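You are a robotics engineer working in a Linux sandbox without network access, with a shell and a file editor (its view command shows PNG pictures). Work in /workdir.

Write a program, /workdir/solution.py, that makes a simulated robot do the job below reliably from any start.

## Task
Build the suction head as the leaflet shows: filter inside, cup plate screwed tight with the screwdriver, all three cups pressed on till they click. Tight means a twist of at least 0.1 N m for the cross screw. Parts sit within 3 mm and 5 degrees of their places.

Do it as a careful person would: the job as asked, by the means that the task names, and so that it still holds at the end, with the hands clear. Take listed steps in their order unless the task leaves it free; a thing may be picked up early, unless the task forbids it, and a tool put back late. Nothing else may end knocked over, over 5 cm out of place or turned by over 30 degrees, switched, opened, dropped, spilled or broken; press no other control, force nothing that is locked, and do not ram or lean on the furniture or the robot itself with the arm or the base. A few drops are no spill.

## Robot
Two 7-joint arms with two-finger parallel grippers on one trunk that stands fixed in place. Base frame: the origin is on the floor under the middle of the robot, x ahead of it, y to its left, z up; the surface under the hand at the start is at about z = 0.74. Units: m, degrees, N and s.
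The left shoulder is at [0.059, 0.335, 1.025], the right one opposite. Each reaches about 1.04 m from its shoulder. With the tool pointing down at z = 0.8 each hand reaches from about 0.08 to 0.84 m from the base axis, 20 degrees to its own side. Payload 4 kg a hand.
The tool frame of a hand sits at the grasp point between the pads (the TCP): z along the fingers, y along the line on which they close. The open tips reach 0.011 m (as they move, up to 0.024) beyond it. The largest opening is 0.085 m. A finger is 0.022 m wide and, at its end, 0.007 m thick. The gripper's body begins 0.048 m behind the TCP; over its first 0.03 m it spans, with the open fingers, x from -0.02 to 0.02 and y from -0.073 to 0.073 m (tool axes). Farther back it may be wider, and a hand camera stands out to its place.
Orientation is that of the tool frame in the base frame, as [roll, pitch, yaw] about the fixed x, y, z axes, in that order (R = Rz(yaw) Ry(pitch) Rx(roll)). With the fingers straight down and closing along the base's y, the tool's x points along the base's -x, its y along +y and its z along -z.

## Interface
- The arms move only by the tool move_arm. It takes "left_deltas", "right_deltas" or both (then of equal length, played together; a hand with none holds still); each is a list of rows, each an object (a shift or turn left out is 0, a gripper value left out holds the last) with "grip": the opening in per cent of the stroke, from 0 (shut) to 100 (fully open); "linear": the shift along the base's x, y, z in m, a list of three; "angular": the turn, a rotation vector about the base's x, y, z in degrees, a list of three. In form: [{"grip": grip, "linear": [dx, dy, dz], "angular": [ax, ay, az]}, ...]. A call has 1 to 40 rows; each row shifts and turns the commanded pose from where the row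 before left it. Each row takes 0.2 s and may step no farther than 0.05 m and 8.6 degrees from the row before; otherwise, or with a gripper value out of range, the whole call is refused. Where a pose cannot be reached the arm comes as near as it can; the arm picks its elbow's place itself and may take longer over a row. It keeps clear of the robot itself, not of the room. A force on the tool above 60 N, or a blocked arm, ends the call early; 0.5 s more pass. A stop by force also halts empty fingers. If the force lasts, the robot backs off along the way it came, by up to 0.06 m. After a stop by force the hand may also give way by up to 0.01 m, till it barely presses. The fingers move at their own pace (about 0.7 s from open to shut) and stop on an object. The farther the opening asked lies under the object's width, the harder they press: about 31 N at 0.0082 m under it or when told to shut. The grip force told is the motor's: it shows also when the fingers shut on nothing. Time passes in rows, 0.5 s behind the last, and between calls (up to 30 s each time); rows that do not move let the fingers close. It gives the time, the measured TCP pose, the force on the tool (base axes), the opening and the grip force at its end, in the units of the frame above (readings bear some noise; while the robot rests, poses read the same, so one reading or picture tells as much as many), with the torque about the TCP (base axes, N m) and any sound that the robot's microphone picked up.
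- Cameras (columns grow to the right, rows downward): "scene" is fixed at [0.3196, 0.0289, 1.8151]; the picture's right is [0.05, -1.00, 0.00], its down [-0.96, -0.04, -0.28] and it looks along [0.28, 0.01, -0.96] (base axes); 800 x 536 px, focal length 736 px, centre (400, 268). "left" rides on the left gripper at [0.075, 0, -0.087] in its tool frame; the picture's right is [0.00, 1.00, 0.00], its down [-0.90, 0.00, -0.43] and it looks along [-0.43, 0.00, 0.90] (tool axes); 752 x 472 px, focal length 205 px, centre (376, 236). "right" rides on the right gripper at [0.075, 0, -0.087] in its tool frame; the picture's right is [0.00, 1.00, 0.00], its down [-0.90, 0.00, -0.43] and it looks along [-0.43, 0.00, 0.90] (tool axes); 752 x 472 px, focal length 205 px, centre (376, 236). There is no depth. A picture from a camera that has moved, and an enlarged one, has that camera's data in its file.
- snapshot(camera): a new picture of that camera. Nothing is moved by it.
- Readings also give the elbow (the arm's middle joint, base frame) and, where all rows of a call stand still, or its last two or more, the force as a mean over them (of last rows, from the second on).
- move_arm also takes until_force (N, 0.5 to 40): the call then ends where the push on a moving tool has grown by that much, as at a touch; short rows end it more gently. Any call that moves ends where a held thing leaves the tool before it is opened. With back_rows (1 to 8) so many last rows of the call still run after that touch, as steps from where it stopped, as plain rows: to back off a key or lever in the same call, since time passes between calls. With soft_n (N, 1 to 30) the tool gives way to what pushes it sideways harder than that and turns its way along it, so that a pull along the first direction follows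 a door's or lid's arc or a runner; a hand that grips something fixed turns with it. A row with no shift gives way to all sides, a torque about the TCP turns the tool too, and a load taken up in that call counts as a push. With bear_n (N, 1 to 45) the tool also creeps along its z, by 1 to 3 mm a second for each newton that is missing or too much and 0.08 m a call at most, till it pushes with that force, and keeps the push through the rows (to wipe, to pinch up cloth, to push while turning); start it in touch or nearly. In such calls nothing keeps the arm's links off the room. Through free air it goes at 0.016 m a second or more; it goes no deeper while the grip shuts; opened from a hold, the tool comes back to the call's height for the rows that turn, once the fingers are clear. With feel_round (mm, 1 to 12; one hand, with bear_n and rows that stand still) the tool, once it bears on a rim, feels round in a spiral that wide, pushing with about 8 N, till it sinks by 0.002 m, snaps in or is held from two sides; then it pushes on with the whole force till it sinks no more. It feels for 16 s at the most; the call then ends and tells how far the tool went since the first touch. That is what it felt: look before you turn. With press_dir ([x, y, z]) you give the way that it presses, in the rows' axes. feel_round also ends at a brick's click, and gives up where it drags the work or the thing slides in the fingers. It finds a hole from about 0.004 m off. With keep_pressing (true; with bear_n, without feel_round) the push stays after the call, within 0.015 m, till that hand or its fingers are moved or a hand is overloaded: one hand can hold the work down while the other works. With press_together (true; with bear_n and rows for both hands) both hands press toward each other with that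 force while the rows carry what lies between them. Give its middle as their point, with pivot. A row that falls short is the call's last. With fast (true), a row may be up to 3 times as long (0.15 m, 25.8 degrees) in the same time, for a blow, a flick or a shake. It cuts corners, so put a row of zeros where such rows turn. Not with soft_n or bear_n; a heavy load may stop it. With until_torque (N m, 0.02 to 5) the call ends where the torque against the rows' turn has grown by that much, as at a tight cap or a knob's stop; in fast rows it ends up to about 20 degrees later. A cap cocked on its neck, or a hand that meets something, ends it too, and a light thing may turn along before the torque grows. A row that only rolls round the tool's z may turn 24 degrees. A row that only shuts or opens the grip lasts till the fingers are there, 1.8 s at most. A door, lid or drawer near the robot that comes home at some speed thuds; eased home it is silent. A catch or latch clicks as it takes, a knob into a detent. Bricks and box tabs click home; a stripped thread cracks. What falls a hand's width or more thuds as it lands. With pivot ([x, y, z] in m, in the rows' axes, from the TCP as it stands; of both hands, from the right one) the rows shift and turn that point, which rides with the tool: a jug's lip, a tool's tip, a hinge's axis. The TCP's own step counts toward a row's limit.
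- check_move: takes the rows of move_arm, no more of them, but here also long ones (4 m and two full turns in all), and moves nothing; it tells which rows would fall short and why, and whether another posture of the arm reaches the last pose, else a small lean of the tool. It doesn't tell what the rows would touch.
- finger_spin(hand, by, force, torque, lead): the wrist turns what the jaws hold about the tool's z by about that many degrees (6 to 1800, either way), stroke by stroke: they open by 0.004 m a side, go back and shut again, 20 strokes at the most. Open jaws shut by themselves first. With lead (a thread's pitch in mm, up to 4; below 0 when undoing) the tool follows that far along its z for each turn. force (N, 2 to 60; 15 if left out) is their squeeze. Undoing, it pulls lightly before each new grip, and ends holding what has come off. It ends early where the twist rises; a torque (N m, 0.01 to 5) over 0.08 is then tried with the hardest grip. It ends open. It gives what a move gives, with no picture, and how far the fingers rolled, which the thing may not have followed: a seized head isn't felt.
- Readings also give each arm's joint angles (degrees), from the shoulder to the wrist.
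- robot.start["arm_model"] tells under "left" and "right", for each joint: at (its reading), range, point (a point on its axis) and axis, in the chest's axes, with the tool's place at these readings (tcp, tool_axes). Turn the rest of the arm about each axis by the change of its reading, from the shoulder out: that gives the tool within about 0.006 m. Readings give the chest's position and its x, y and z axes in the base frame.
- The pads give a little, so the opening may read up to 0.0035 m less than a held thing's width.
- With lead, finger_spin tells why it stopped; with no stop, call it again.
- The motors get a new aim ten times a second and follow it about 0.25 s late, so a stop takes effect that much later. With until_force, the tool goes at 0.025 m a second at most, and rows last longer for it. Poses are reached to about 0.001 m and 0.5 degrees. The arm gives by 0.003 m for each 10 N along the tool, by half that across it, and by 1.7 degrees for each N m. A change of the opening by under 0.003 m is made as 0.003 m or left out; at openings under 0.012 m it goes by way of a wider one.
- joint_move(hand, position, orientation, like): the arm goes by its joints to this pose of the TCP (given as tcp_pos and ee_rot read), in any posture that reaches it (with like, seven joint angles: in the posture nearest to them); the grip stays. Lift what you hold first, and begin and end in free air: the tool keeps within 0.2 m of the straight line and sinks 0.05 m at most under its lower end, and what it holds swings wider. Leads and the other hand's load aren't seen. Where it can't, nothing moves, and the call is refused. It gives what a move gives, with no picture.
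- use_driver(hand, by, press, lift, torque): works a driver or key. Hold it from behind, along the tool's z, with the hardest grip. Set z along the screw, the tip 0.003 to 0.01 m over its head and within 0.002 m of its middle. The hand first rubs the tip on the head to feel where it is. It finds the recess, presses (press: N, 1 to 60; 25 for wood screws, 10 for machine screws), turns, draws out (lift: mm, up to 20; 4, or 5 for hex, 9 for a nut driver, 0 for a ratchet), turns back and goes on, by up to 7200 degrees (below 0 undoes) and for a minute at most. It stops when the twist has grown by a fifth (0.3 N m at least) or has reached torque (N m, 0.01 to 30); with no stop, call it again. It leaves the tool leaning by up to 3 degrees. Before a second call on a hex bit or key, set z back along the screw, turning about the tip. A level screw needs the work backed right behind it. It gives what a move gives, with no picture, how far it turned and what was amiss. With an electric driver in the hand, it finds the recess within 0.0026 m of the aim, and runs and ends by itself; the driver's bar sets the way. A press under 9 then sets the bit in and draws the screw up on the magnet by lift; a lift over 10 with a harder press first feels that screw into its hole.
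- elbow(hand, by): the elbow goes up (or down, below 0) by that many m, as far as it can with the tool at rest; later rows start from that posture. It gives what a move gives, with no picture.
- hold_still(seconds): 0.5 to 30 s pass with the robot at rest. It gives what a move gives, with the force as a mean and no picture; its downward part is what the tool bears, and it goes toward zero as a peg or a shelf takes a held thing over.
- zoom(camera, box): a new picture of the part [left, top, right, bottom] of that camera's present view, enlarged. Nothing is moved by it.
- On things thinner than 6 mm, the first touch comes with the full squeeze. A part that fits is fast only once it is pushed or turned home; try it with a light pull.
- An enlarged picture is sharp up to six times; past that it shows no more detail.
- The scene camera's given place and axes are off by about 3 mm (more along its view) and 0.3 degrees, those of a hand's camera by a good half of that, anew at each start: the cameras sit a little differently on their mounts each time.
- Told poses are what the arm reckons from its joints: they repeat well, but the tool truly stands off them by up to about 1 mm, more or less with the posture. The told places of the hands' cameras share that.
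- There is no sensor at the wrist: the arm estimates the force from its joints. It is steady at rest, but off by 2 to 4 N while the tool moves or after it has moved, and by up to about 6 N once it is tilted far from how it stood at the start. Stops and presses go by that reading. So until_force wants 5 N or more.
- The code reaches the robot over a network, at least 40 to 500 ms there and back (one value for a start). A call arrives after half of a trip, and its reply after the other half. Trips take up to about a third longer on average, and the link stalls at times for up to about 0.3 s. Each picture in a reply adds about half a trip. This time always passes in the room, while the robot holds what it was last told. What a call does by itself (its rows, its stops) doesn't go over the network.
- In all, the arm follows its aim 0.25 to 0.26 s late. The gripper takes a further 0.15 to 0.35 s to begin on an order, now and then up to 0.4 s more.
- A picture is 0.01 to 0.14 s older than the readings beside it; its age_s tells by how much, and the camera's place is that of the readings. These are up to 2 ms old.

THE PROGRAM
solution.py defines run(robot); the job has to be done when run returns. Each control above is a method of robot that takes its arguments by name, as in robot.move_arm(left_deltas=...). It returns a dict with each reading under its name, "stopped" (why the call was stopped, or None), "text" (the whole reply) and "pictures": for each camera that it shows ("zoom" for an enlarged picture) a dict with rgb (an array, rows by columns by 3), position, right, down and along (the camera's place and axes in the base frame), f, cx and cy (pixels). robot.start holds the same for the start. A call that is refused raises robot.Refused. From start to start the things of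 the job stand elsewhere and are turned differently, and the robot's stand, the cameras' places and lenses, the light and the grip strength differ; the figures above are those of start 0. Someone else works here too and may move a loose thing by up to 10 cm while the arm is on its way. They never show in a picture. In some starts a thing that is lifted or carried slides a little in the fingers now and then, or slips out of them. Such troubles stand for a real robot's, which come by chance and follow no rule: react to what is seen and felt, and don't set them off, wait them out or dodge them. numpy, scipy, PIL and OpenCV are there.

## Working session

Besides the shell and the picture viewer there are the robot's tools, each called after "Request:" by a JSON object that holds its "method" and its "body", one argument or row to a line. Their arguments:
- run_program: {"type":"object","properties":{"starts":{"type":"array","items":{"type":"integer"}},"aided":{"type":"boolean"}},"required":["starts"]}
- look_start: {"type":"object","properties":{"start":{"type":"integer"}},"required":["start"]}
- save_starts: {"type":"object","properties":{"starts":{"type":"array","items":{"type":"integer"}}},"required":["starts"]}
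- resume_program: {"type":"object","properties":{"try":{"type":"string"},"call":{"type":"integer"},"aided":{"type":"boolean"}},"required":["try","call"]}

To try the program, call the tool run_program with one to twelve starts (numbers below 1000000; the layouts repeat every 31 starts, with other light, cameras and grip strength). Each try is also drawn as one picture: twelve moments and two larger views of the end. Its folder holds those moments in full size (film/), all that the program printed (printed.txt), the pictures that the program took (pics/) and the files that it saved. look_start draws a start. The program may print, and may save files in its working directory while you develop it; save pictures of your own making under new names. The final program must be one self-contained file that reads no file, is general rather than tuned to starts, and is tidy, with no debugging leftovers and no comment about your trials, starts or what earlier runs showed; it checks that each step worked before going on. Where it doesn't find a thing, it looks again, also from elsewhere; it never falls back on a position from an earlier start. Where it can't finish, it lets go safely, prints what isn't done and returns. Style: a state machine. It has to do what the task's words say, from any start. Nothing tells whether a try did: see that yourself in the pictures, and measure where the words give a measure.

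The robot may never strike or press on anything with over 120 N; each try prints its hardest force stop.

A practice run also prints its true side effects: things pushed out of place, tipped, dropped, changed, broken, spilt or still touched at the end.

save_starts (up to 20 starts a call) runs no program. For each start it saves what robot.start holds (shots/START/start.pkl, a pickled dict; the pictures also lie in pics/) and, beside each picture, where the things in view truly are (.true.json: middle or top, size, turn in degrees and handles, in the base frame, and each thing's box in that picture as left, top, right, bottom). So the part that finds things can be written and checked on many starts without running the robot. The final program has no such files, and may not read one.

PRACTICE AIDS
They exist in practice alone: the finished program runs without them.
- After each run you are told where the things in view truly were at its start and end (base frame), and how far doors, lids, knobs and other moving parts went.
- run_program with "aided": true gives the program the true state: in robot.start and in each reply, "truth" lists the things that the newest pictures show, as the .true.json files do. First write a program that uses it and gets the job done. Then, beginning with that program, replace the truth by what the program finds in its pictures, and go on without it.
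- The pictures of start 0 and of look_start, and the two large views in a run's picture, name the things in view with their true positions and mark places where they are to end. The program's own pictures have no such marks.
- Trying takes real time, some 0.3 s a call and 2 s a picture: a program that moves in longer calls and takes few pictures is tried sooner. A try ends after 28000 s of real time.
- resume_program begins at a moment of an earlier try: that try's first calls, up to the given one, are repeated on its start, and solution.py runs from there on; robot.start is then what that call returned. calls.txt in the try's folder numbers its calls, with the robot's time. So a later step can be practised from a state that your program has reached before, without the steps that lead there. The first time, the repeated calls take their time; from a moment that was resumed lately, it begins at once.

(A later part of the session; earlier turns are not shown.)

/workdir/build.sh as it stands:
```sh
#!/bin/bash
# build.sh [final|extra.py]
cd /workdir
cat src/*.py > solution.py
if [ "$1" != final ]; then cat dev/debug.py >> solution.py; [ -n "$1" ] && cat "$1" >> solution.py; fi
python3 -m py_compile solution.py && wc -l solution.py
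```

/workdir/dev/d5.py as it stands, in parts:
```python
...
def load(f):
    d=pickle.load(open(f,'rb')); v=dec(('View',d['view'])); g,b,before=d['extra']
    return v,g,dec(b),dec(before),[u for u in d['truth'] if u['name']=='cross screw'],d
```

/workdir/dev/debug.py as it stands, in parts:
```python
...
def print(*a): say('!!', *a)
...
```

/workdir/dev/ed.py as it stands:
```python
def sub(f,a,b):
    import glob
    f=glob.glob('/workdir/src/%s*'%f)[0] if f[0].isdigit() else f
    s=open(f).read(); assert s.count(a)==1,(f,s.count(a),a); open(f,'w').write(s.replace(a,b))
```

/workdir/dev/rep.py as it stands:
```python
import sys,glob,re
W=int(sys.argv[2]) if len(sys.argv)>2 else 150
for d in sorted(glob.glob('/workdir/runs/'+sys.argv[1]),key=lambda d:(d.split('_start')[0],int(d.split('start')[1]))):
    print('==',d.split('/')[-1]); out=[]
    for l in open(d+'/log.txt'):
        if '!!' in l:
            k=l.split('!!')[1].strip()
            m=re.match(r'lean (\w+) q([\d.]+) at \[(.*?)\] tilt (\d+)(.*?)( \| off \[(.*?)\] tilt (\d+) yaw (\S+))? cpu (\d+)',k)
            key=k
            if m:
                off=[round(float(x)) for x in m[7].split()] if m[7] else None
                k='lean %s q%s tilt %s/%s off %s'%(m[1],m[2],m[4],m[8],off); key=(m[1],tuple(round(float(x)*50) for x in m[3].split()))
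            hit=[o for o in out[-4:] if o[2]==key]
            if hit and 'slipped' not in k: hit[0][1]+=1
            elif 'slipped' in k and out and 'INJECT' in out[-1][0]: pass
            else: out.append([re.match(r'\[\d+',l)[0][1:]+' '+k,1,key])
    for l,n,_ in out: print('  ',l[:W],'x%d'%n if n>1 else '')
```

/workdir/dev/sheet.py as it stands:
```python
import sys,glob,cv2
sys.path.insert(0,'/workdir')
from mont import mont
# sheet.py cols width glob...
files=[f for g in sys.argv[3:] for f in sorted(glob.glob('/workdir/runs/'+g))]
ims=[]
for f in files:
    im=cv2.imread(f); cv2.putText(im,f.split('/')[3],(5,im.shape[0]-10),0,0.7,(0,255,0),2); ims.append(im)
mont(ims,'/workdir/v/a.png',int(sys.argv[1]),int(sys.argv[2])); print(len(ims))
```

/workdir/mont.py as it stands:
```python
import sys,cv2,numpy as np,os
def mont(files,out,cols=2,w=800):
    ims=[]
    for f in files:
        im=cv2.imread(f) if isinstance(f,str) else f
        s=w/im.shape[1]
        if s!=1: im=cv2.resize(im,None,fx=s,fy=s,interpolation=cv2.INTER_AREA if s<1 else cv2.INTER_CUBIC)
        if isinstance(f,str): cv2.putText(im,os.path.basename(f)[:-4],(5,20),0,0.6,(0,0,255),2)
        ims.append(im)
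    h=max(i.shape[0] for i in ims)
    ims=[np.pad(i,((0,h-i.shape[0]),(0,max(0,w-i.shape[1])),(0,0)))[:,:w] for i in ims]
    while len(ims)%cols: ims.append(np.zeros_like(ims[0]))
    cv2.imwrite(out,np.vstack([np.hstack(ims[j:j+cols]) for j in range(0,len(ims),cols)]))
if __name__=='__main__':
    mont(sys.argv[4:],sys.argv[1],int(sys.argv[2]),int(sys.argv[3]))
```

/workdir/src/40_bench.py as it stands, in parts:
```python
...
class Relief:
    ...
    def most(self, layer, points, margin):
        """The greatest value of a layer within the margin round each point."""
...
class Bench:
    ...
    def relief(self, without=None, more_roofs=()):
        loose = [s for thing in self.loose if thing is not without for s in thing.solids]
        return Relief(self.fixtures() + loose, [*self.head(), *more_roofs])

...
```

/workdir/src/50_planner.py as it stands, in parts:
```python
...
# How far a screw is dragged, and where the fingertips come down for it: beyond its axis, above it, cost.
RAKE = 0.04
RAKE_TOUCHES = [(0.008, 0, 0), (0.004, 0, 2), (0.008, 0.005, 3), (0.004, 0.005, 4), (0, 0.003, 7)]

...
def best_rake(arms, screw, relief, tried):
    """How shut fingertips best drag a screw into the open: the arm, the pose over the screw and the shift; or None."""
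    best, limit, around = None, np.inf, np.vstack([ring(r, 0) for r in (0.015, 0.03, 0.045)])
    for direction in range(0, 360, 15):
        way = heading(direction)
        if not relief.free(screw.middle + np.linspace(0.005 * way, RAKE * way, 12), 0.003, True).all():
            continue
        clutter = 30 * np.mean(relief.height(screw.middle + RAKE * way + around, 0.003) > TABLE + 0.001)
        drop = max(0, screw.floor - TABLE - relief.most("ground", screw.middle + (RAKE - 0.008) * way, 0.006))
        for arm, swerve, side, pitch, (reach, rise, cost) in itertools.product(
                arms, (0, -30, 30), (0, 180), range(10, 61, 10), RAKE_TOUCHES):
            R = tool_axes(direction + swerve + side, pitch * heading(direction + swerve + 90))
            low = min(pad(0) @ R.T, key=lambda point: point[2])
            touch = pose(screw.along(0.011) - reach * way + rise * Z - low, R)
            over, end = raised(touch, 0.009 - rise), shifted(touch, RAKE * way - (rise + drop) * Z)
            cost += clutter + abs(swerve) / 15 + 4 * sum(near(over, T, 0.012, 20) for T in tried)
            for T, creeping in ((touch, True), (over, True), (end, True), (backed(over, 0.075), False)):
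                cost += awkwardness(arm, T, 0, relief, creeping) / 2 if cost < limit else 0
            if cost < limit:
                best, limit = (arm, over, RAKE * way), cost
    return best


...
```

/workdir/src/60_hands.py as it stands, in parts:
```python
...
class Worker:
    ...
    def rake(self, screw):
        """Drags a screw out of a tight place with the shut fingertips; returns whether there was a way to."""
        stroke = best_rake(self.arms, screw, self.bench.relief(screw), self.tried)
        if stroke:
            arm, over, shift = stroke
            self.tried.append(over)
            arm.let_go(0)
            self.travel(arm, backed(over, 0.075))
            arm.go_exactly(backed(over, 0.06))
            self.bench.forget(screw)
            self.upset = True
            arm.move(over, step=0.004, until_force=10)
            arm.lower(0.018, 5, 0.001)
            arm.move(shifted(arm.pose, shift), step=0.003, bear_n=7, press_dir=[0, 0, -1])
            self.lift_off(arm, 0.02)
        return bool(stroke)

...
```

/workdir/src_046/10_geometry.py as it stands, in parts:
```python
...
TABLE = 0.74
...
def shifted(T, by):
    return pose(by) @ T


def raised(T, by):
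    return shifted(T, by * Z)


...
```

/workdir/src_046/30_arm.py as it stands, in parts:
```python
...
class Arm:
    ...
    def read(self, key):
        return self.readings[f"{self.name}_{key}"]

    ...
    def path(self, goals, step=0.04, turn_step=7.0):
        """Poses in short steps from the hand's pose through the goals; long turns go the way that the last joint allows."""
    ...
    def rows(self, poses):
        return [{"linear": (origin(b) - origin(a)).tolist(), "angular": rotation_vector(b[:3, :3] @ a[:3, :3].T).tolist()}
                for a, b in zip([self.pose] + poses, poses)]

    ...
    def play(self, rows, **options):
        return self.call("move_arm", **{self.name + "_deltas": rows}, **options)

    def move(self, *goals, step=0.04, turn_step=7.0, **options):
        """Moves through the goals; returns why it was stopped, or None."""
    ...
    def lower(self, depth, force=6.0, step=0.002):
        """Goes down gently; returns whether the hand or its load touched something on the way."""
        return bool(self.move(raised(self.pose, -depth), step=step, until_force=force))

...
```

```bash
cd /workdir; cat > /tmp/e1.py <<'EOF'
exec(open('/workdir/dev/ed.py').read())
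sub('50', '''RAKE = 0.04
RAKE_TOUCHES = [(0.008, 0, 0), (0.004, 0, 2), (0.008, 0.005, 3), (0.004, 0.005, 4), (0, 0.003, 7)]''',
'''RAKE = 0.04
RAKE_TOUCHES = [(0.014, 0, 0), (0.008, 0, 1), (0.004, 0, 3), (0.008, 0.005, 4), (0.004, 0.005, 5), (0, 0.003, 8)]''')
sub('50', '''        drop = max(0, screw.floor - TABLE - relief.most("ground", screw.middle + (RAKE - 0.008) * way, 0.006))
''', '''        drop = max(0, screw.floor - TABLE - relief.most("ground", screw.middle + 0.8 * RAKE * way, 0.006))
''')
sub('50', '''            over, end = raised(touch, 0.009 - rise), shifted(touch, RAKE * way - (rise + drop) * Z)
''', '''            shift = (reach + 0.8 * RAKE) * way
            over, end = raised(touch, 0.009 - rise), shifted(touch, shift - (rise + drop) * Z)
''')
sub('50', '''best, limit = (arm, over, RAKE * way), cost''', '''best, limit = (arm, over, shift), cost''')
sub('60', '''            arm.lower(0.018, 5, 0.001)
            arm.move(shifted(arm.pose, shift), step=0.003, bear_n=7, press_dir=[0, 0, -1])
''', '''            arm.lower(0.018, 5, 0.001)
            drag = arm.rows(arm.path([shifted(arm.pose, shift)], step=0.003))
            arm.play([{}] * 10 + drag, bear_n=7, press_dir=[0, 0, -1])
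''')
EOF
python3 /tmp/e1.py; ./build.sh dev/hard.py
```

```text
2296 solution.py
```

Request:
{"method": "run_program", "body": {
  "starts": [32,33,36,39,42,45,46,50],
  "aided": true
}}

```text
start 32: the program ran to its end; ended at 1583 s after 1003 calls; force stops 0; side effects: none; picture: runs/048_start32/film.png
truly, at the start (base frame, m): air filter middle [0.511, 0.243, 0.759], turned -10.0 degrees; cup plate middle [0.561, 0.505, 0.755], turned 178.0 degrees; cross screw middle [0.634, 0.25, 0.744], turned -30.0 degrees; cross screw middle [0.911, -0.092, 0.744], turned 107.0 degrees; suction cup middle [0.729, 0.111, 0.758], turned -76.0 degrees; suction cup middle [0.771, 0.047, 0.758], turned -75.0 degrees; suction cup middle [0.575, 0.045, 0.758], turned 27.0 degrees; cross screwdriver middle [0.483, -0.015, 0.755], turned -84.0 degrees
truly, at the end (base frame, m): cup plate middle [0.635, 0.14, 0.83], turned -90.0 degrees; cross screw middle [0.65, 0.175, 0.824], turned 60.0 degrees; cross screw middle [0.659, 0.072, 0.748], turned -174.0 degrees; suction cup middle [0.729, 0.111, 0.758], turned -76.0 degrees; suction cup middle [0.771, 0.047, 0.758], turned -75.0 degrees; suction cup middle [0.637, 0.035, 0.757], turned 65.0 degrees

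start 33: the program ran to its end; ended at 825 s after 474 calls; force stops 0; side effects: none; picture: runs/048_start33/film.png
truly, at the start (base frame, m): air filter middle [0.743, 0.203, 0.759], turned -152.0 degrees; cup plate middle [0.496, 0.133, 0.755], turned 95.0 degrees; cross screw middle [0.69, 0.14, 0.744], turned -111.0 degrees; cross screw middle [0.647, -0.328, 0.744], turned -74.0 degrees; suction cup middle [0.753, 0.137, 0.758], turned -82.0 degrees; suction cup middle [0.477, -0.003, 0.758], turned -123.0 degrees; suction cup middle [0.707, -0.287, 0.758], turned -116.0 degrees; cross screwdriver middle [0.525, -0.177, 0.755], turned -66.0 degrees
truly, at the end (base frame, m): air filter middle [0.601, 0.04, 0.81], turned -78.0 degrees; cup plate middle [0.585, 0.039, 0.83], turned -89.0 degrees; cross screw middle [0.6, 0.005, 0.824], turned -67.0 degrees; suction cup middle [0.753, 0.137, 0.758], turned -82.0 degrees; suction cup middle [0.477, -0.003, 0.758], turned -123.0 degrees; suction cup middle [0.707, -0.287, 0.758], turned -116.0 degrees; cross screwdriver middle [0.525, -0.177, 0.755], turned -66.0 degrees; leaflet middle [0.889, 0.04, 0.873], turned -90.0 degrees

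start 36: the program ran to its end; ended at 1684 s after 991 calls; force stops 0; side effects: none; picture: runs/048_start36/film.png
truly, at the start (base frame, m): air filter middle [0.714, 0.265, 0.759], turned -138.0 degrees; cup plate middle [0.684, 0.53, 0.755], turned -91.0 degrees; cross screw middle [0.533, -0.074, 0.744], turned 120.0 degrees; cross screw middle [0.733, 0.124, 0.744], turned 154.0 degrees; suction cup middle [0.747, -0.019, 0.758], turned -118.0 degrees; suction cup middle [0.677, 0.12, 0.758], turned 30.0 degrees; suction cup middle [0.715, -0.132, 0.758], turned -43.0 degrees; cross screwdriver middle [0.396, 0.013, 0.755], turned -96.0 degrees
truly, at the end (base frame, m): cup plate middle [0.585, 0.19, 0.83], turned -90.0 degrees; cross screw middle [0.578, 0.089, 0.744], turned -66.0 degrees; cross screw middle [0.559, 0.244, 0.752], turned 110.0 degrees; suction cup middle [0.747, -0.019, 0.758], turned -118.0 degrees; suction cup middle [0.729, 0.075, 0.758], turned 33.0 degrees; suction cup middle [0.715, -0.132, 0.758], turned -43.0 degrees; short divider middle [0.465, -0.885, 0.769], turned -90.0 degrees

start 39: the program ran to its end; ended at 887 s after 543 calls; force stops 0; side effects: none; picture: runs/048_start39/film.png
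truly, at the start (base frame, m): air filter middle [0.507, -0.084, 0.759], turned 53.0 degrees; cup plate middle [0.508, 0.306, 0.755], turned -106.0 degrees; cross screw middle [0.728, -0.012, 0.744], turned 26.0 degrees; cross screw middle [0.508, -0.143, 0.744], turned -119.0 degrees; suction cup middle [0.445, 0.004, 0.758], turned -7.0 degrees; suction cup middle [0.757, 0.044, 0.758], turned 89.0 degrees; suction cup middle [0.744, -0.296, 0.758], turned -63.0 degrees; cross screwdriver middle [0.459, -0.273, 0.755], turned -96.0 degrees
truly, at the end (base frame, m): air filter middle [0.6, -0.01, 0.81], turned 155.0 degrees; cup plate middle [0.585, -0.01, 0.83], turned -91.0 degrees; cross screw middle [0.6, 0.025, 0.824], turned -170.0 degrees; cross screw middle [0.6, -0.045, 0.824], turned -135.0 degrees; suction cup middle [0.445, 0.004, 0.758], turned -7.0 degrees; suction cup middle [0.757, 0.044, 0.758], turned 89.0 degrees; suction cup middle [0.744, -0.296, 0.758], turned -63.0 degrees; leaflet middle [0.902, -0.011, 0.873], turned -89.0 degrees; cross screwdriver middle [0.459, -0.273, 0.755], turned -96.0 degrees

start 42: the program ran to its end; ended at 1465 s after 803 calls; force stops 0; side effects: none; picture: runs/048_start42/film.png
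truly, at the start (base frame, m): air filter middle [0.511, 0.042, 0.759], turned -17.0 degrees; cup plate middle [0.585, 0.333, 0.755], turned -112.0 degrees; cross screw middle [0.684, -0.294, 0.744], turned 154.0 degrees; cross screw middle [0.763, 0.098, 0.744], turned -57.0 degrees; suction cup middle [0.74, 0.182, 0.758], turned 56.0 degrees; suction cup middle [0.567, 0.185, 0.756], turned -2.0 degrees; suction cup middle [0.58, -0.065, 0.758], turned -89.0 degrees; cross screwdriver middle [0.466, -0.14, 0.755], turned -112.0 degrees; leaflet middle [0.896, 0.106, 0.873], turned -92.0 degrees
truly, at the end (base frame, m): cup plate middle [0.585, 0.09, 0.83], turned -90.0 degrees; cross screw middle [0.6, 0.055, 0.824], turned 67.0 degrees; cross screw middle [0.6, 0.125, 0.824], turned -39.0 degrees; suction cup middle [0.74, 0.182, 0.758], turned 56.0 degrees; suction cup middle [0.429, 0.039, 0.758], turned 161.0 degrees; suction cup middle [0.58, -0.065, 0.758], turned -89.0 degrees; cross screwdriver middle [0.466, -0.14, 0.755], turned -112.0 degrees; leaflet middle [0.896, 0.106, 0.873], turned -92.0 degrees

start 45: the program ran to its end; ended at 1174 s after 599 calls; force stops 0; side effects: none; picture: runs/048_start45/film.png
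truly, at the start (base frame, m): air filter middle [0.71, 0.251, 0.759], turned 130.0 degrees; cup plate middle [0.519, 0.444, 0.755], turned 173.0 degrees; cross screw middle [0.557, 0.03, 0.744], turned -74.0 degrees; cross screw middle [0.511, 0.251, 0.744], turned -146.0 degrees; suction cup middle [0.691, 0.053, 0.758], turned 111.0 degrees; suction cup middle [0.591, -0.17, 0.758], turned 48.0 degrees; suction cup middle [0.47, 0.075, 0.758], turned -115.0 degrees; cross screwdriver middle [0.436, -0.105, 0.755], turned -82.0 degrees; leaflet middle [0.867, 0.199, 0.873], turned -88.0 degrees
truly, at the end (base frame, m): air filter middle [0.599, 0.14, 0.81], turned -136.0 degrees; cup plate middle [0.585, 0.141, 0.83], turned -90.0 degrees; cross screw middle [0.6, 0.105, 0.824], turned 79.0 degrees; cross screw middle [0.6, 0.175, 0.824], turned -112.0 degrees; suction cup middle [0.691, 0.053, 0.758], turned 111.0 degrees; suction cup middle [0.591, -0.17, 0.758], turned 48.0 degrees; suction cup middle [0.47, 0.075, 0.758], turned -115.0 degrees; leaflet middle [0.867, 0.199, 0.873], turned -88.0 degrees; cross screwdriver middle [0.436, -0.105, 0.755], turned -82.0 degrees

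start 46: the program ran to its end; ended at 1119 s after 752 calls; force stops 0; side effects: none; picture: runs/048_start46/film.png
truly, at the start (base frame, m): air filter middle [0.564, 0.124, 0.759], turned -11.0 degrees; cup plate middle [0.558, 0.292, 0.755], turned 120.0 degrees; cross screw middle [0.706, 0.168, 0.744], turned -72.0 degrees; cross screw middle [0.656, 0.147, 0.744], turned -81.0 degrees; suction cup middle [0.529, -0.051, 0.758], turned 58.0 degrees; suction cup middle [0.767, -0.267, 0.756], turned -88.0 degrees; suction cup middle [0.609, -0.153, 0.756], turned -98.0 degrees; cross screwdriver middle [0.531, -0.219, 0.755], turned -74.0 degrees
truly, at the end (base frame, m): cup plate middle [0.635, 0.04, 0.83], turned -91.0 degrees; cross screw middle [0.65, 0.075, 0.824], turned 151.0 degrees; cross screw middle [0.65, 0.005, 0.824], turned 74.0 degrees; suction cup middle [0.529, -0.051, 0.758], turned 58.0 degrees; suction cup middle [0.767, -0.267, 0.756], turned -88.0 degrees; suction cup middle [0.609, -0.153, 0.756], turned -98.0 degrees; leaflet middle [0.917, -0.071, 0.873], turned -88.0 degrees; cross screwdriver middle [0.531, -0.219, 0.755], turned -74.0 degrees

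start 50: the program ran to its end; ended at 674 s after 416 calls; force stops 0; side effects: none; picture: runs/048_start50/film.png
truly, at the start (base frame, m): air filter middle [0.566, 0.301, 0.759], turned 124.0 degrees; cup plate middle [0.439, 0.336, 0.755], turned 165.0 degrees; cross screw middle [0.716, 0.046, 0.744], turned -25.0 degrees; cross screw middle [0.502, 0.204, 0.744], turned 116.0 degrees; suction cup middle [0.698, 0.287, 0.758], turned -128.0 degrees; suction cup middle [0.641, -0.029, 0.77], turned 100.0 degrees; suction cup middle [0.665, -0.185, 0.758], turned 33.0 degrees; cross screwdriver middle [0.401, 0.064, 0.755], turned -104.0 degrees
truly, at the end (base frame, m): air filter middle [0.6, 0.191, 0.81], turned -146.0 degrees; cup plate middle [0.585, 0.19, 0.83], turned -90.0 degrees; cross screw middle [0.6, 0.155, 0.824], turned -171.0 degrees; suction cup middle [0.698, 0.287, 0.758], turned -128.0 degrees; suction cup middle [0.641, -0.029, 0.77], turned 100.0 degrees; suction cup middle [0.665, -0.185, 0.758], turned 33.0 degrees; cross screwdriver middle [0.401, 0.064, 0.755], turned -104.0 degrees; leaflet middle [0.886, 0.187, 0.873], turned -94.0 degrees; short divider middle [0.465, -0.885, 0.769], turned -90.0 degrees
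```

```bash
cd /workdir; python3 dev/rep.py '048*' 240 | grep -v "^ *[0-9]* lean "
```

```text
== 048_start32
   169 PLACED [([-0.068, 0.012, -0.067], 44, 111.0), ([0.015, -0.063, -0.064], 69, -125.0)] 
   255 RAKE screw q0.64 at [0.6653 0.0772 0.7523] tilt 78 | off [0.3 0.2 1.3] tilt 69 yaw -125.0 ('right', '[0.6683 0.0661 0.7813] yaw -75 lean 60@-75', -105.0) cpu 5 
   274 RAKED from [ 0.015 -0.062 -0.063] to [([-0.068, 0.012, -0.067], 44), ([0.009, -0.068, -0.067], 44)] 
   292 RAKE screw q0.61 at [0.5826 0.1529 0.7479] tilt 45 | off [-76.4  80.9  -0.1] tilt 44 yaw -174.0 ('right', '[0.5772 0.1543 0.78  ] yaw 165 lean 50@165', 165.0) cpu 4 
   312 RAKED from [-0.067  0.013 -0.067] to [([0.009, -0.068, -0.067], 44)] 
   345 RAKE screw q0.40 at [0.6593 0.075  0.7479] tilt 45 | off [ 0.3  3.  -0.1] tilt 44 yaw -174.0 None cpu 3 x4
   430 RAKE screw q0.40 at [0.6593 0.075  0.7479] tilt 45 | off [ 0.3  3.  -0.1] tilt 44 yaw -174.0 None cpu 4 
   434 stand_screw: there is no way to take the screw 
   702 stand_screw: no screw is to be seen 
   729 RAKE screw q0.41 at [0.66   0.0749 0.7479] tilt 45 | off [ 1.   2.9 -0.1] tilt 44 yaw -174.0 None cpu 3 x4
   737 stand_screw: there is no way to take the screw 
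   1000 stand_screw: no screw is to be seen 
   1003 Not done: 1 x screw not in place. 
   1003 Not done: 3 x cup not in place. 
   1003 Not done: 2 x screw not tight. 
== 048_start33
   174 PLACED [([0.009, -0.057, -0.063], 78, 37.0), ([-0.074, 0.022, -0.071], 78, 32.0)] 
   474 BOTH STAND 
== 048_start36
   137 clear_round_housing: the fingers did not close on the screw 
   259 clear_round_housing: the fingers did not close on the screw x3
   423 PLACED [([0.017, -0.073, -0.066], 180, -70.0), ([-0.047, 0.046, -0.063], 78, -132.0)] 
   510 RAKE screw q0.61 at [0.5514 0.2347 0.7523] tilt 78 | off [-0.6 -1.3  0.3] tilt 78 yaw -132.0 ('right', '[0.5393 0.2333 0.7813] yaw 180 lean 60@180', -149.99999999999997) cpu 2 
   529 RAKED from [-0.048  0.045 -0.063] to [([0.017, -0.073, -0.066], 180), ([-0.048, 0.045, -0.063], 78)] 
   547 RAKE screw q0.51 at [0.6153 0.1179 0.749 ] tilt 180 | off [-0.7  0.9  0. ] tilt 180 yaw -70.0 ('right', '[0.6173 0.1103 0.7777] yaw -90 lean 50@-90', -120.00000000000004) cpu 5 
   562 RAKED from [ 0.016 -0.072 -0.066] to [([-0.005, -0.071, -0.071], 78), ([-0.048, 0.045, -0.063], 78)] 
   580 RAKE screw q0.62 at [0.5508 0.2342 0.7523] tilt 78 | off [-0.2 -0.8  0.3] tilt 78 yaw -128.0 ('right', '[0.5386 0.2327 0.7813] yaw 180 lean 60@180', -149.99999999999997) cpu 3 
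   599 RAKED from [-0.048  0.045 -0.063] to [([-0.005, -0.071, -0.071], 78), ([-0.04, 0.054, -0.063], 78)] 
   617 RAKE screw q0.63 at [0.5931 0.1185 0.7443] tilt 78 | off [-0.9 -0.5  0.3] tilt 78 yaw -97.0 ('right', '[0.5951 0.1116 0.7754] yaw -90 lean 50@-90', -90.00000000000001) cpu 3 
   636 RAKED from [-0.006 -0.071 -0.071] to [([-0.004, -0.079, -0.071], 78), ([-0.04, 0.054, -0.063], 78)] 
   636 stand_screw: there is no way to take the screw 
   985 stand_screw: the screw slipped out of the left hand 
   991 LANDED [([-0.021, -0.101, -0.071], 78), ([-0.04, 0.054, -0.063], 78)] 
   991 Not done: 2 x screw not in place. 
   991 Not done: 3 x cup not in place. 
   991 Not done: 2 x screw not tight. 
== 048_start39
   174 PLACED [([-0.002, 0.076, -0.066], 180, 106.0), ([-0.045, -0.054, -0.063], 78, -21.0)] 
   201 seat_plate: the plate slipped out of the left hand 
   207 LANDED [([-0.09, 0.313, -0.06], 0)] 
   380 RAKE screw q0.55 at [0.5961 0.0671 0.749 ] tilt 180 | off [-0.9  0.1  0. ] tilt 180 yaw 106.0 ('left', '[0.5961 0.0702 0.7777] yaw 90 lean 50@90', 90.0) cpu 3 
   397 RAKED from [-0.003  0.077 -0.066] to [([-0.003, 0.119, -0.066], 180), ([0.001, -0.036, 0.009], 0)] 
   472 stand_screw: the screw slipped out of the left hand 
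   478 LANDED [([-0.096, 0.099, -0.071], 77), ([0.001, -0.036, 0.009], 0)] 
   543 BOTH STAND 
== 048_start42
   126 clear_round_housing: the fingers did not close on the screw 
   220 PLACED [([0.036, -0.056, -0.063], 78, 45.0), ([-0.007, 0.079, -0.071], 78, 175.0)] 
   511 RAKE screw q0.68 at [0.5914 0.1675 0.7443] tilt 78 | off [-1.6 -1.5  0.3] tilt 78 yaw 175.0 None cpu 2 
   511 RAKE screw q0.70 at [0.6347 0.0338 0.7523] tilt 78 | off [-1.3 -0.2  0.3] tilt 78 yaw 45.0 ('right', '[0.635  0.024  0.7834] yaw -75 lean 50@-75', -45.00000000000002) cpu 4 
   530 RAKED from [ 0.034 -0.056 -0.063] to [([0.044, -0.073, -0.066], 180), ([-0.007, 0.079, -0.071], 78)] 
   548 RAKE screw q0.68 at [0.5914 0.1675 0.7443] tilt 78 | off [-1.6 -1.5  0.3] tilt 78 yaw 175.0 None cpu 1 
   548 RAKE screw q0.51 at [0.6436 0.0168 0.749 ] tilt 180 | off [-0.4 -0.2  0. ] tilt 180 yaw 14.0 ('right', '[0.6426 0.0128 0.7793] yaw -75 lean 40@-75', -45.00000000000002) cpu 5 
   566 RAKED from [ 0.043 -0.073 -0.066] to [([0.052, -0.082, -0.071], 78), ([-0.007, 0.079, -0.071], 78)] 
   584 RAKE screw q0.68 at [0.5914 0.1675 0.7443] tilt 78 | off [-1.6 -1.5  0.3] tilt 78 yaw 175.0 None cpu 2 x2
   615 stand_screw: the screw slipped out of the right hand 
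   621 LANDED [([-0.051, 0.039, -0.063], 78), ([-0.007, 0.079, -0.071], 78)] 
   644 RAKE screw q0.64 at [0.5478 0.1275 0.7523] tilt 78 | off [-1.2 -1.5  0.3] tilt 78 yaw 157.0 ('right', '[0.5388 0.1305 0.7813] yaw 150 lean 60@150', 150.0) cpu 4 
   663 RAKED from [-0.053  0.038 -0.063] to [([-0.078, 0.074, -0.071], 78), ([-0.007, 0.079, -0.071], 78)] 
   729 RAKE screw q0.68 at [0.5914 0.1675 0.7443] tilt 78 | off [-1.6 -1.5  0.3] tilt 78 yaw 175.0 None cpu 2 
   803 BOTH STAND 
== 048_start45
   143 clear_round_housing: the screw slipped out of the left hand 
   149 LANDED [([-0.043, -0.11, -0.071], 78), ([-0.029, -0.138, -0.071], 78)] 
   191 clear_round_housing: the screw slipped out of the right hand 
   197 LANDED [([-0.003, -0.103, -0.071], 78), ([-0.029, -0.138, -0.071], 78)] 
   274 PLACED [([-0.037, -0.051, -0.063], 78, -130.0), ([-0.093, 0.034, -0.071], 78, 64.0)] 
   416 stand_screw: the screw slipped out of the left hand 
   422 LANDED [([-0.037, -0.051, -0.063], 78), ([-0.212, 0.132, -0.071], 78)] 
   490 RAKE screw q0.68 at [0.5631 0.0891 0.7523] tilt 78 | off [0.1 0.1 0.3] tilt 78 yaw -130.0 ('right', '[0.56   0.0742 0.7813] yaw -105 lean 60@-105', -105.0) cpu 4 
   506 RAKED from [-0.037 -0.051 -0.063] to [([-0.038, -0.072, -0.066], 180), ([-0.0, 0.035, 0.009], 0)] 
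   599 BOTH STAND 
== 048_start46
   172 PLACED [([0.029, 0.057, -0.063], 78, -142.0), ([0.042, -0.091, -0.071], 78, 56.0)] 
   498 RAKE screw q0.69 at [0.6784 0.0971 0.7523] tilt 78 | off [-0.6  0.1  0.3] tilt 78 yaw -142.0 ('left', '[0.6784 0.1124 0.7813] yaw 90 lean 60@90', 90.0) cpu 3 
   511 RAKED from [ 0.028  0.057 -0.063] to [([0.029, 0.073, -0.066], 180), ([-0.0, -0.035, 0.009], 0)] 
   643 RAKE screw q0.54 at [0.6788 0.1127 0.749 ] tilt 180 | off [-0.2 -0.3  0. ] tilt 180 yaw 111.0 ('left', '[0.6788 0.1158 0.7793] yaw 90 lean 40@90', 90.0) cpu 3 
   659 RAKED from [ 0.029  0.073 -0.066] to [([0.008, 0.136, -0.066], 180), ([-0.0, -0.035, 0.009], 0)] 
   752 BOTH STAND 
== 048_start50
   177 PLACED [([-0.07, 0.03, -0.071], 78, -178.0), ([-0.008, -0.069, -0.066], 114, -73.0)] 
   256 RAKE screw q0.66 at [0.5299 0.2185 0.7443] tilt 78 | off [-0.1 -1.5  0.3] tilt 78 yaw -178.0 ('right', '[0.5307 0.2163 0.777 ] yaw -15 lean 40@165', 165.0) cpu 3 
   274 RAKED from [-0.07   0.029 -0.071] to [([-0.133, 0.066, -0.071], 78), ([-0.008, -0.069, -0.066], 114)] 
   340 RAKE screw q0.38 at [0.5909 0.1235 0.7484] tilt 115 | off [-1.1  2.5 -0.6] tilt 114 yaw -73.0 ('left', '[0.5919 0.1219 0.7808] yaw 75 lean 30@-105', -105.0) cpu 5 
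   357 RAKED from [-0.009 -0.066 -0.067] to [([-0.0, -0.035, 0.009], 0), ([-0.031, -0.092, -0.071], 78)] 
   416 BOTH STAND 
```

```bash
cd /workdir; grep -v check_move runs/048_start32/log.txt | awk -F'[][ ]' '$2>=230 && $2<=440' | grep -v "screw q0.[012]" | cut -c1-200; ls runs/048_start32/dbg | sed -n 40,75p | tr '\n' ' '
```

```text
[242 381s]   !! lean screw q0.64 at [0.6653 0.0772 0.7523] tilt 78 | off [0.3 0.2 1.3] tilt 69 yaw -125.0 cpu 5
[255 406s]   !! lean screw q0.61 at [0.5826 0.1529 0.7479] tilt 45 | off [ 0.6  0.9 -0.1] tilt 44 yaw 111.0 cpu 5
[255 406s] !! RAKE screw q0.64 at [0.6653 0.0772 0.7523] tilt 78 | off [0.3 0.2 1.3] tilt 69 yaw -125.0 ('right', '[0.6683 0.0661 0.7813] yaw -75 lean 60@-75', -105.0) cpu 5
[274 458s] !! RAKED from [ 0.015 -0.062 -0.063] to [([-0.068, 0.012, -0.067], 44), ([0.009, -0.068, -0.067], 44)]
[279 465s]   see(scene) screw q0.48 at [0.6613 0.0719 0.7443] tilt 78 | off [ 2.3 -0.1 -3.7] tilt 44 yaw -174.0
[292 491s]   !! lean screw q0.40 at [0.6593 0.075  0.7479] tilt 45 | off [ 0.3  3.  -0.1] tilt 44 yaw -174.0 cpu 5
[292 491s] !! RAKE screw q0.61 at [0.5826 0.1529 0.7479] tilt 45 | off [-76.4  80.9  -0.1] tilt 44 yaw -174.0 ('right', '[0.5772 0.1543 0.78  ] yaw 165 lean 50@165', 165.0) cpu 4
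[312 549s] !! RAKED from [-0.067  0.013 -0.067] to [([0.009, -0.068, -0.067], 44)]
[316 557s]   see(scene) cup q0.74 at [0.6377 0.035  0.7568] tilt 80 | off [ 0.7  0.  -0.2] tilt 81 yaw 65.0
[318 557s]   see(scene) screw q0.57 at [0.5307 0.1641 0.7443] tilt 78 | off [-0.3 -0.9  0.3] tilt 78 yaw 88.0
[331 585s]   !! lean cup q0.65 at [0.6374 0.0352 0.7592] tilt 80 | off [0.4 0.2 2.2] tilt 81 yaw 65.0 cpu 11
[345 626s]   !! lean screw q0.60 at [0.5312 0.1651 0.7443] tilt 78 | off [0.2 0.1 0.3] tilt 78 yaw 88.0 cpu 5
[345 626s] !! RAKE screw q0.40 at [0.6593 0.075  0.7479] tilt 45 | off [ 0.3  3.  -0.1] tilt 44 yaw -174.0 None cpu 3
[352 663s]   see(hand) screw q0.50 at [0.5315 0.1647 0.7443] tilt 78 | off [ 0.5 -0.3  0.3] tilt 78 yaw 88.0
[352 663s]  grasp screw right [0.5326 0.1645 0.7658] yaw -14 lean 10@166 open 0.018 cost -2.2
[363 684s]   closed 0.0108 off [-0.1  0.   0.4] q [39.4, 67.5, -30.7, 51.6, 41.4, 66.0, 97.1]
[372 703s]  put down [0.3712 0.0786 0.8154] yaw -45 lean 10@135
[376 708s]   see(scene) cup q0.74 at [0.6377 0.035  0.7568] tilt 80 | off [ 0.7  0.  -0.2] tilt 81 yaw 65.0
[378 708s]   see(scene) screw q0.30 at [0.5958 0.0854 0.757 ] tilt 0 | off [-63.2  13.4   9. ] tilt 44 yaw -174.0
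[379 708s]   see(scene) screw q0.30 at [0.7081 0.0749 0.7443] tilt 78 | off [49.1  2.9 -3.7] tilt 44 yaw -174.0
[384 708s]   see(scene) screw q0.60 at [0.369  0.08   0.7443] tilt 78 | off [-0.   0.   0.3] tilt 78 yaw 57.0
[389 723s]   see(hand) screw q0.52 at [0.3679 0.0811 0.7443] tilt 78 | off [-1.1  1.1  0.3] tilt 78 yaw 57.0
[389 723s]  grasp screw left [0.3797 0.0695 0.7658] yaw 135 lean 10@-45 open 0.018 cost 2.0
[403 746s]   closed 0.0108 off [0.3 0.7 1.2] q [12.1, 53.4, -45.1, 101.3, 42.8, 55.9, -33.1]
[409 759s]   load screw q0.52 at [0.6504 0.1738 0.8423] tilt 1 | off [ 0.4  0.8 -0.7] tilt 1 yaw 60.0 moved [ 0.7 -0.2  0.3] [-0.2 -0.  -1.6] open 0.0108
[409 759s]   fit in bring q0.61 moved [-0.5  1.5  0. ] [0. 0. 0.] to [0.6497 0.1761 0.817 ]
[409 759s]  set_in [0.6447 0.1936 0.8464] yaw 104 lean 68@105 q [-49.8, 98.4, -90.9, 86.6, 41.7, 43.6, 64.2]
[415 770s]    poke False [ 0.4  0.  -2.4] [0.4, -2.4, 1.9]
[419 776s] STATE stand_screw
[423 783s]   fit in confirm q0.66 moved [-1.1  0.3  0. ] [0. 0. 0.] to [0.649 0.175 0.815]
[424 783s]   fit in confirm q0.29 moved [4.1 3.  0. ] [0. 0. 0.] to [0.6538 0.1077 0.815 ]
[428 788s]   see(scene) cup q0.74 at [0.6377 0.035  0.7568] tilt 80 | off [ 0.7  0.  -0.2] tilt 81 yaw 65.0
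[428 788s] !! RAKE screw q0.40 at [0.6593 0.075  0.7479] tilt 45 | off [ 0.3  3.  -0.1] tilt 44 yaw -174.0 None cpu 3
[430 788s]   see(scene) cup q0.74 at [0.6377 0.035  0.7568] tilt 80 | off [ 0.7  0.  -0.2] tilt 81 yaw 65.0
[430 788s] !! RAKE screw q0.40 at [0.6593 0.075  0.7479] tilt 45 | off [ 0.3  3.  -0.1] tilt 44 yaw -174.0 None cpu 4
[432 788s]   see(scene) cup q0.74 at [0.6377 0.035  0.7568] tilt 80 | off [ 0.7  0.  -0.2] tilt 81 yaw 65.0
[432 788s] !! RAKE screw q0.40 at [0.6593 0.075  0.7479] tilt 45 | off [ 0.3  3.  -0.1] tilt 44 yaw -174.0 None cpu 3
[434 788s]   see(scene) cup q0.74 at [0.6377 0.035  0.7568] tilt 80 | off [ 0.7  0.  -0.2] tilt 81 yaw 65.0
[434 788s] !! RAKE screw q0.40 at [0.6593 0.075  0.7479] tilt 45 | off [ 0.3  3.  -0.1] tilt 44 yaw -174.0 None cpu 3
[434 788s] !! stand_screw: there is no way to take the screw
[434 788s] STATE stand_screw
[438 843s]   fit in confirm q0.65 moved [-1.3  0.3  0. ] [0. 0. 0.] to [0.6488 0.175  0.815 ]
[439 843s]   fit in confirm q0.29 moved [3.9 3.  0. ] [0. 0. 0.] to [0.6537 0.1077 0.815 ]
020_scene_screw.pkl 021_hand_filter.jpg 021_hand_filter.pkl 022_load_filter.jpg 022_load_filter.pkl 023_bring.jpg 023_bring.pkl 024_confirm.jpg 024_confirm.pkl 025_hand_screw.jpg 025_hand_screw.pkl 026_hand_screw.jpg 026_hand_screw.pkl 027_scene_screw.jpg 027_scene_screw.pkl 028_scene_screw.jpg 028_scene_screw.pkl 029_hand_plate.jpg 029_hand_plate.pkl 030_load_plate.jpg 030_load_plate.pkl 031_confirm.jpg 031_confirm.pkl 032_confirm.jpg 032_confirm.pkl 033_confirm.jpg 033_confirm.pkl 034_scene_screw.jpg 034_scene_screw.pkl 035_scene_screw.jpg 035_scene_screw.pkl 036_lean_screw.jpg 036_lean_screw.pkl 037_lean_screw.jpg 037_lean_screw.pkl 038_lean_screw.jpg 
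```

```bash
cd /workdir; awk '$1>=255 && $1<=316' runs/048_start32/moves.txt | grep -v hold_still | cut -c1-200; grep "cup q" runs/048_start32/log.txt | head -8 | cut -c1-150; python3 - <<'EOF'
import glob,pickle,os
for f in sorted(glob.glob('/workdir/runs/048_start32/dbg/*.pkl'))[33:52]:
    d=pickle.load(open(f,'rb')); print(os.path.basename(f),[(u['centre'],u['tilt']) for u in d['truth'] if 'cup'==u['name'][-3:] and u['centre'][0]<0.7])
EOF
```

```text
256 move_arm right 1 {} [{'grip': 0.0}] [0.2801, -0.5501, 0.95] [-180.0, -0.1, 90.2] F [-1.1, 1.7, -1.4] w 0.0 25.5 [-57.3, 8.2, -13.4, 117.5, 2.2, 54.7, 132.9] 
259 move_arm left 15 {} [] [0.2801, 0.5505, 0.9503] [-179.7, -0.2, -90.3] F [2.7, -1.9, -0.6] w 0.0851 0.0 [-105.4, 28.7, -82.5, 116.4, 31.8, 63.2, 98.7] 
261 move_arm right 18 {} [] [0.6853, 0.0026, 0.8189] [179.6, -60.0, 105.6] F [-1.2, 0.7, -2.9] w 0.0 25.1 [-2.8, 83.2, -37.7, 34.4, -22.1, 76.9, 106.3] 
263 move_arm right 4 {} [] [0.6818, 0.0157, 0.8107] [-179.7, -59.8, 104.8] F [0.3, -0.4, -2.2] w 0.0 25.1 [-1.7, 83.6, -37.7, 35.1, -22.2, 75.3, 106.0] 
265 move_arm right 3 {} [] [0.6811, 0.0165, 0.8119] [-179.3, -60.2, 104.5] F [-0.3, 0.8, -1.7] w 0.0 24.8 [-1.8, 83.7, -37.8, 34.9, -22.4, 75.5, 105.9] 
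267 move_arm right 3 {} [] [0.6826, 0.0163, 0.811] [179.4, -60.0, 105.1] F [-1.2, 0.3, -2.7] w 0.0 24.9 [-2.2, 83.2, -37.9, 36.4, -22.5, 73.9, 106.6] 
268 move_arm right 17 {'until_force': 10} [] [0.6684, 0.0657, 0.7819] [-179.7, -59.8, 104.8] F [0.0, -0.3, 0.3] w 0.0 24.9 [2.1, 85.8, -38.0, 36.0, -22.7, 70.0, 106.2] 
269 move_arm right 21 {'until_force': 5} [] [0.6692, 0.0654, 0.7749] [-180.0, -60.0, 105.1] F [-2.5, 0.6, 1.2] w 0.0 20.8 [2.1, 86.7, -38.2, 35.4, -22.7, 70.0, 106.9] stopped in row 15 (right hand): t
270 move_arm right 23 {'bear_n': 7, 'press_dir': [0, 0, -1]} [] [0.6614, 0.0386, 0.7607] [179.1, -60.7, 105.7] F [0.8, 6.4, 6.1] w 0.0 24.7 [-1.6, 86.7, -38.7, 40.6, -22.6, 68.1, 110.7] 
271 move_arm right 5 {} [] [0.6607, 0.0347, 0.7735] [-179.5, -59.9, 105.0] F [0.1, -0.5, -1.6] w 0.0 25.0 [-1.6, 85.0, -38.3, 40.9, -22.2, 69.2, 109.1] 
272 move_arm right 4 {} [] [0.6607, 0.0383, 0.7811] [179.1, -60.8, 105.7] F [0.0, -0.2, -1.3] w 0.0 25.5 [-2.2, 84.4, -39.1, 42.5, -22.7, 67.8, 109.8] 
276 move_arm right 25 {} [] [0.2798, -0.5495, 0.9504] [179.6, 0.0, 89.9] F [-0.6, 1.7, -1.7] w 0.0 25.0 [-60.0, 8.0, -16.2, 117.7, 2.4, 54.3, 132.4] 
280 move_arm left 1 {} [{'grip': 99.99999999999999}] [0.2801, 0.5501, 0.9502] [-179.8, 0.0, -90.1] F [0.4, -2.1, -0.3] w 0.0851 0.1 [-105.1, 28.4, -82.3, 116.5, 31.8, 63.1, 98.3] 
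282 move_arm left 16 {} [] [0.5763, 0.0414, 0.8245] [179.8, -0.1, -160.4] F [-1.6, 0.3, 0.8] w 0.0851 0.2 [4.4, 64.0, -59.7, 69.4, 53.7, 74.5, 99.0] 
286 move_arm left 20 {} [] [0.7037, 0.0268, 0.825] [180.0, 0.1, -41.0] F [-0.3, -0.3, 0.0] w 0.0851 0.0 [19.5, 74.1, -37.0, 22.4, 35.4, 87.8, 8.2] 
290 move_arm left 37 {} [] [0.6777, 0.1601, 0.8835] [179.8, 0.1, 79.8] F [-1.2, -1.0, -0.9] w 0.0851 0.0 [6.9, 55.2, -22.4, 51.7, 18.8, 75.8, -104.6] 
293 move_arm right 1 {} [{'grip': 0.0}] [0.28, -0.5491, 0.9505] [179.7, 0.0, 90.0] F [0.5, 1.7, 0.5] w 0.0 25.2 [-59.8, 8.0, -16.2, 117.7, 2.5, 54.4, 132.3] 
296 move_arm left 27 {} [] [0.2784, 0.5488, 0.9501] [-179.8, 0.0, -90.2] F [-0.7, -0.1, -1.2] w 0.0851 0.0 [-104.8, 41.9, -95.6, 116.8, 43.7, 73.7, 82.6] 
298 move_arm right 25 {} [] [0.5219, 0.1692, 0.828] [180.0, -50.1, -15.1] F [0.2, 0.8, -2.1] w 0.0 25.0 [75.0, 61.3, 15.7, 69.7, 46.8, 53.5, -113.3] 
300 move_arm right 4 {} [] [0.5326, 0.1668, 0.8185] [-179.9, -50.1, -15.1] F [-0.2, -1.4, -1.2] w 0.0 25.1 [74.0, 62.4, 16.0, 69.3, 47.2, 52.2, -113.4] 
302 move_arm right 3 {} [] [0.533, 0.1663, 0.8183] [-179.9, -50.1, -15.1] F [-0.4, -0.7, -0.5] w 0.0 25.1 [74.0, 62.4, 16.0, 69.5, 47.2, 52.0, -113.4] 
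304 move_arm right 3 {} [] [0.5319, 0.1655, 0.8188] [179.4, -49.8, -14.6] F [0.2, 0.9, -1.6] w 0.0 25.5 [73.8, 62.2, 15.7, 69.3, 46.9, 52.4, -112.7] 
305 move_arm right 18 {'until_force': 10} [] [0.5787, 0.1543, 0.7791] [-180.0, -50.1, -15.0] F [-1.6, -0.3, -1.8] w 0.0 25.0 [69.8, 67.4, 17.0, 66.2, 47.9, 47.8, -112.9] 
306 move_arm right 21 {'until_force': 5} [] [0.5785, 0.1541, 0.7757] [-180.0, -50.1, -15.0] F [-0.1, 0.0, 0.4] w 0.0 20.9 [69.9, 67.7, 17.1, 66.3, 47.9, 47.5, -113.2] stopped in row 9 (right hand): th
307 move_arm right 24 {'bear_n': 7, 'press_dir': [0, 0, -1]} [] [0.5481, 0.1635, 0.773] [-179.4, -50.4, -15.3] F [1.7, -2.3, 6.1] w 0.0 21.3 [73.5, 67.4, 17.8, 68.3, 47.6, 48.1, -116.3] 
308 move_arm right 6 {} [] [0.5283, 0.1687, 0.7797] [-179.8, -49.9, -14.9] F [0.1, 0.4, 0.0] w 0.0 25.3 [75.0, 66.2, 17.3, 69.3, 46.9, 49.4, -116.3] 
309 move_arm right 4 {} [] [0.5333, 0.167, 0.7855] [-179.2, -50.2, -15.4] F [-0.6, 0.7, 0.7] w 0.0 24.7 [74.8, 65.6, 17.7, 69.7, 47.2, 49.0, -116.4] 
310 move_arm right 5 {} [] [0.5327, 0.1669, 0.8058] [-179.1, -50.2, -15.4] F [1.2, -0.1, -0.8] w 0.0 25.4 [74.8, 63.5, 17.5, 70.1, 46.9, 50.0, -114.7] 
314 move_arm right 25 {} [] [0.2803, -0.55, 0.9508] [179.7, -0.3, 90.0] F [-0.6, 0.9, -0.5] w 0.0 25.5 [-57.0, 8.0, -12.7, 117.5, 1.6, 54.7, 133.5] 
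[52 69s]   see(scene) cup q0.78 at [0.5752 0.0448 0.758 ] tilt 0 | off [ 0.2 -0.2  0. ] tilt 0 yaw 27.0
[53 69s]   see(scene) cup q0.76 at [0.7291 0.1108 0.758 ] tilt 0 | off [ 0.1 -0.2  0. ] tilt 0 yaw -76.0
[54 69s]   see(scene) cup q0.77 at [0.7711 0.0469 0.758 ] tilt 0 | off [ 0.1 -0.1  0. ] tilt 0 yaw -75.0
[316 557s]   see(scene) cup q0.74 at [0.6377 0.035  0.7568] tilt 80 | off [ 0.7  0.  -0.2] tilt 81 yaw 65.0
[331 585s]   !! lean cup q0.65 at [0.6374 0.0352 0.7592] tilt 80 | off [0.4 0.2 2.2] tilt 81 yaw 65.0 cpu 11
[376 708s]   see(scene) cup q0.74 at [0.6377 0.035  0.7568] tilt 80 | off [ 0.7  0.  -0.2] tilt 81 yaw 65.0
[428 788s]   see(scene) cup q0.74 at [0.6377 0.035  0.7568] tilt 80 | off [ 0.7  0.  -0.2] tilt 81 yaw 65.0
[430 788s]   see(scene) cup q0.74 at [0.6377 0.035  0.7568] tilt 80 | off [ 0.7  0.  -0.2] tilt 81 yaw 65.0
034_scene_screw.pkl [([0.575, 0.045, 0.758], 0)]
035_scene_screw.pkl [([0.575, 0.045, 0.758], 0)]
036_lean_screw.pkl [([0.575, 0.045, 0.758], 0)]
037_lean_screw.pkl [([0.575, 0.045, 0.758], 0)]
038_lean_screw.pkl [([0.575, 0.045, 0.758], 0)]
039_lean_screw.pkl [([0.575, 0.045, 0.758], 0)]
040_lean_screw.pkl [([0.575, 0.045, 0.758], 0)]
041_lean_screw.pkl [([0.575, 0.045, 0.758], 0)]
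042_raked.pkl [([0.575, 0.045, 0.758], 0)]
043_scene_screw.pkl [([0.575, 0.045, 0.758], 0)]
044_lean_screw.pkl [([0.637, 0.035, 0.757], 81)]
045_lean_screw.pkl [([0.637, 0.035, 0.757], 81)]
046_lean_screw.pkl [([0.637, 0.035, 0.757], 81)]
047_raked.pkl [([0.637, 0.035, 0.757], 81)]
048_scene_cup.pkl [([0.637, 0.035, 0.757], 81)]
049_scene_screw.pkl [([0.637, 0.035, 0.757], 81)]
050_lean_cup.pkl [([0.637, 0.035, 0.757], 81)]
051_lean_cup.pkl [([0.637, 0.035, 0.757], 81)]
052_lean_cup.pkl [([0.637, 0.035, 0.757], 81)]
```

```bash
cd /workdir; for f in $(grep -l "the cup is not where it was" runs/0[34]*/log.txt); do echo $f; grep -A14 "the cup is not where it was" $f | grep -e "see(scene) cup" -e "not where" | head -4 | cut -c1-150; grep -B2 "the cup is not where it was" $f | grep "see(hand) cup" | head -1 | cut -c1-150; done; python3 -m pyflakes --version; python3 -m flake8 --version; python3 -m pylint --version
```

```text
runs/034_start12/log.txt
[737 1539s] !! press_cup: the cup is not where it was
[746 1548s]   see(scene) cup q0.77 at [0.7567 0.045  0.758 ] tilt 0 | off [-0.3  1.   0. ] tilt 0 yaw 139.0
[737 1539s]   see(hand) cup q0.01 at [0.7066 0.0731 0.758 ] tilt 0 | off [-50.4  29.1   0. ] tilt 0 yaw 139.0
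runs/043_start47/log.txt
[904 1829s] !! press_cup: the cup is not where it was
[904 1829s]   see(hand) cup q0.02 at [0.5234 0.2282 0.7568] tilt 55 | off [-106.6   88.2  -89.2] tilt 1 yaw -21.0
runs/047_start41/log.txt
[115 176s] !! clear_round_housing: the cup is not where it was
[122 186s]   see(scene) cup q0.73 at [ 0.5428 -0.0823  0.7568] tilt 78 | off [-0.2 -2.3 -0.2] tilt 81 yaw -59.0
[115 176s]   see(hand) cup q0.03 at [ 0.5983 -0.0326  0.758 ] tilt 0 | off [55.3 47.4  1. ] tilt 81 yaw -59.0
python3.13: No module named pyflakes
python3.13: No module named flake8
python3.13: No module named pylint
```

```bash
cd /workdir; python3 dev/sheet.py 3 1500 runs/048_start32/dbg/042_raked.jpg 'runs/048_start32/dbg/04[4-8]*.jpg'
```

```text
Traceback (most recent call last):
  File "/workdir/dev/sheet.py", line 9, in <module>
    mont(ims,'/workdir/v/a.png',int(sys.argv[1]),int(sys.argv[2])); print(len(ims))
    ~~~~^^^^^^^^^^^^^^^^^^^^^^^^^^^^^^^^^^^^^^^^^^^^^^^^^^^^^^^^^^
  File "/workdir/mont.py", line 10, in mont
    h=max(i.shape[0] for i in ims)
ValueError: max() iterable argument is empty
```

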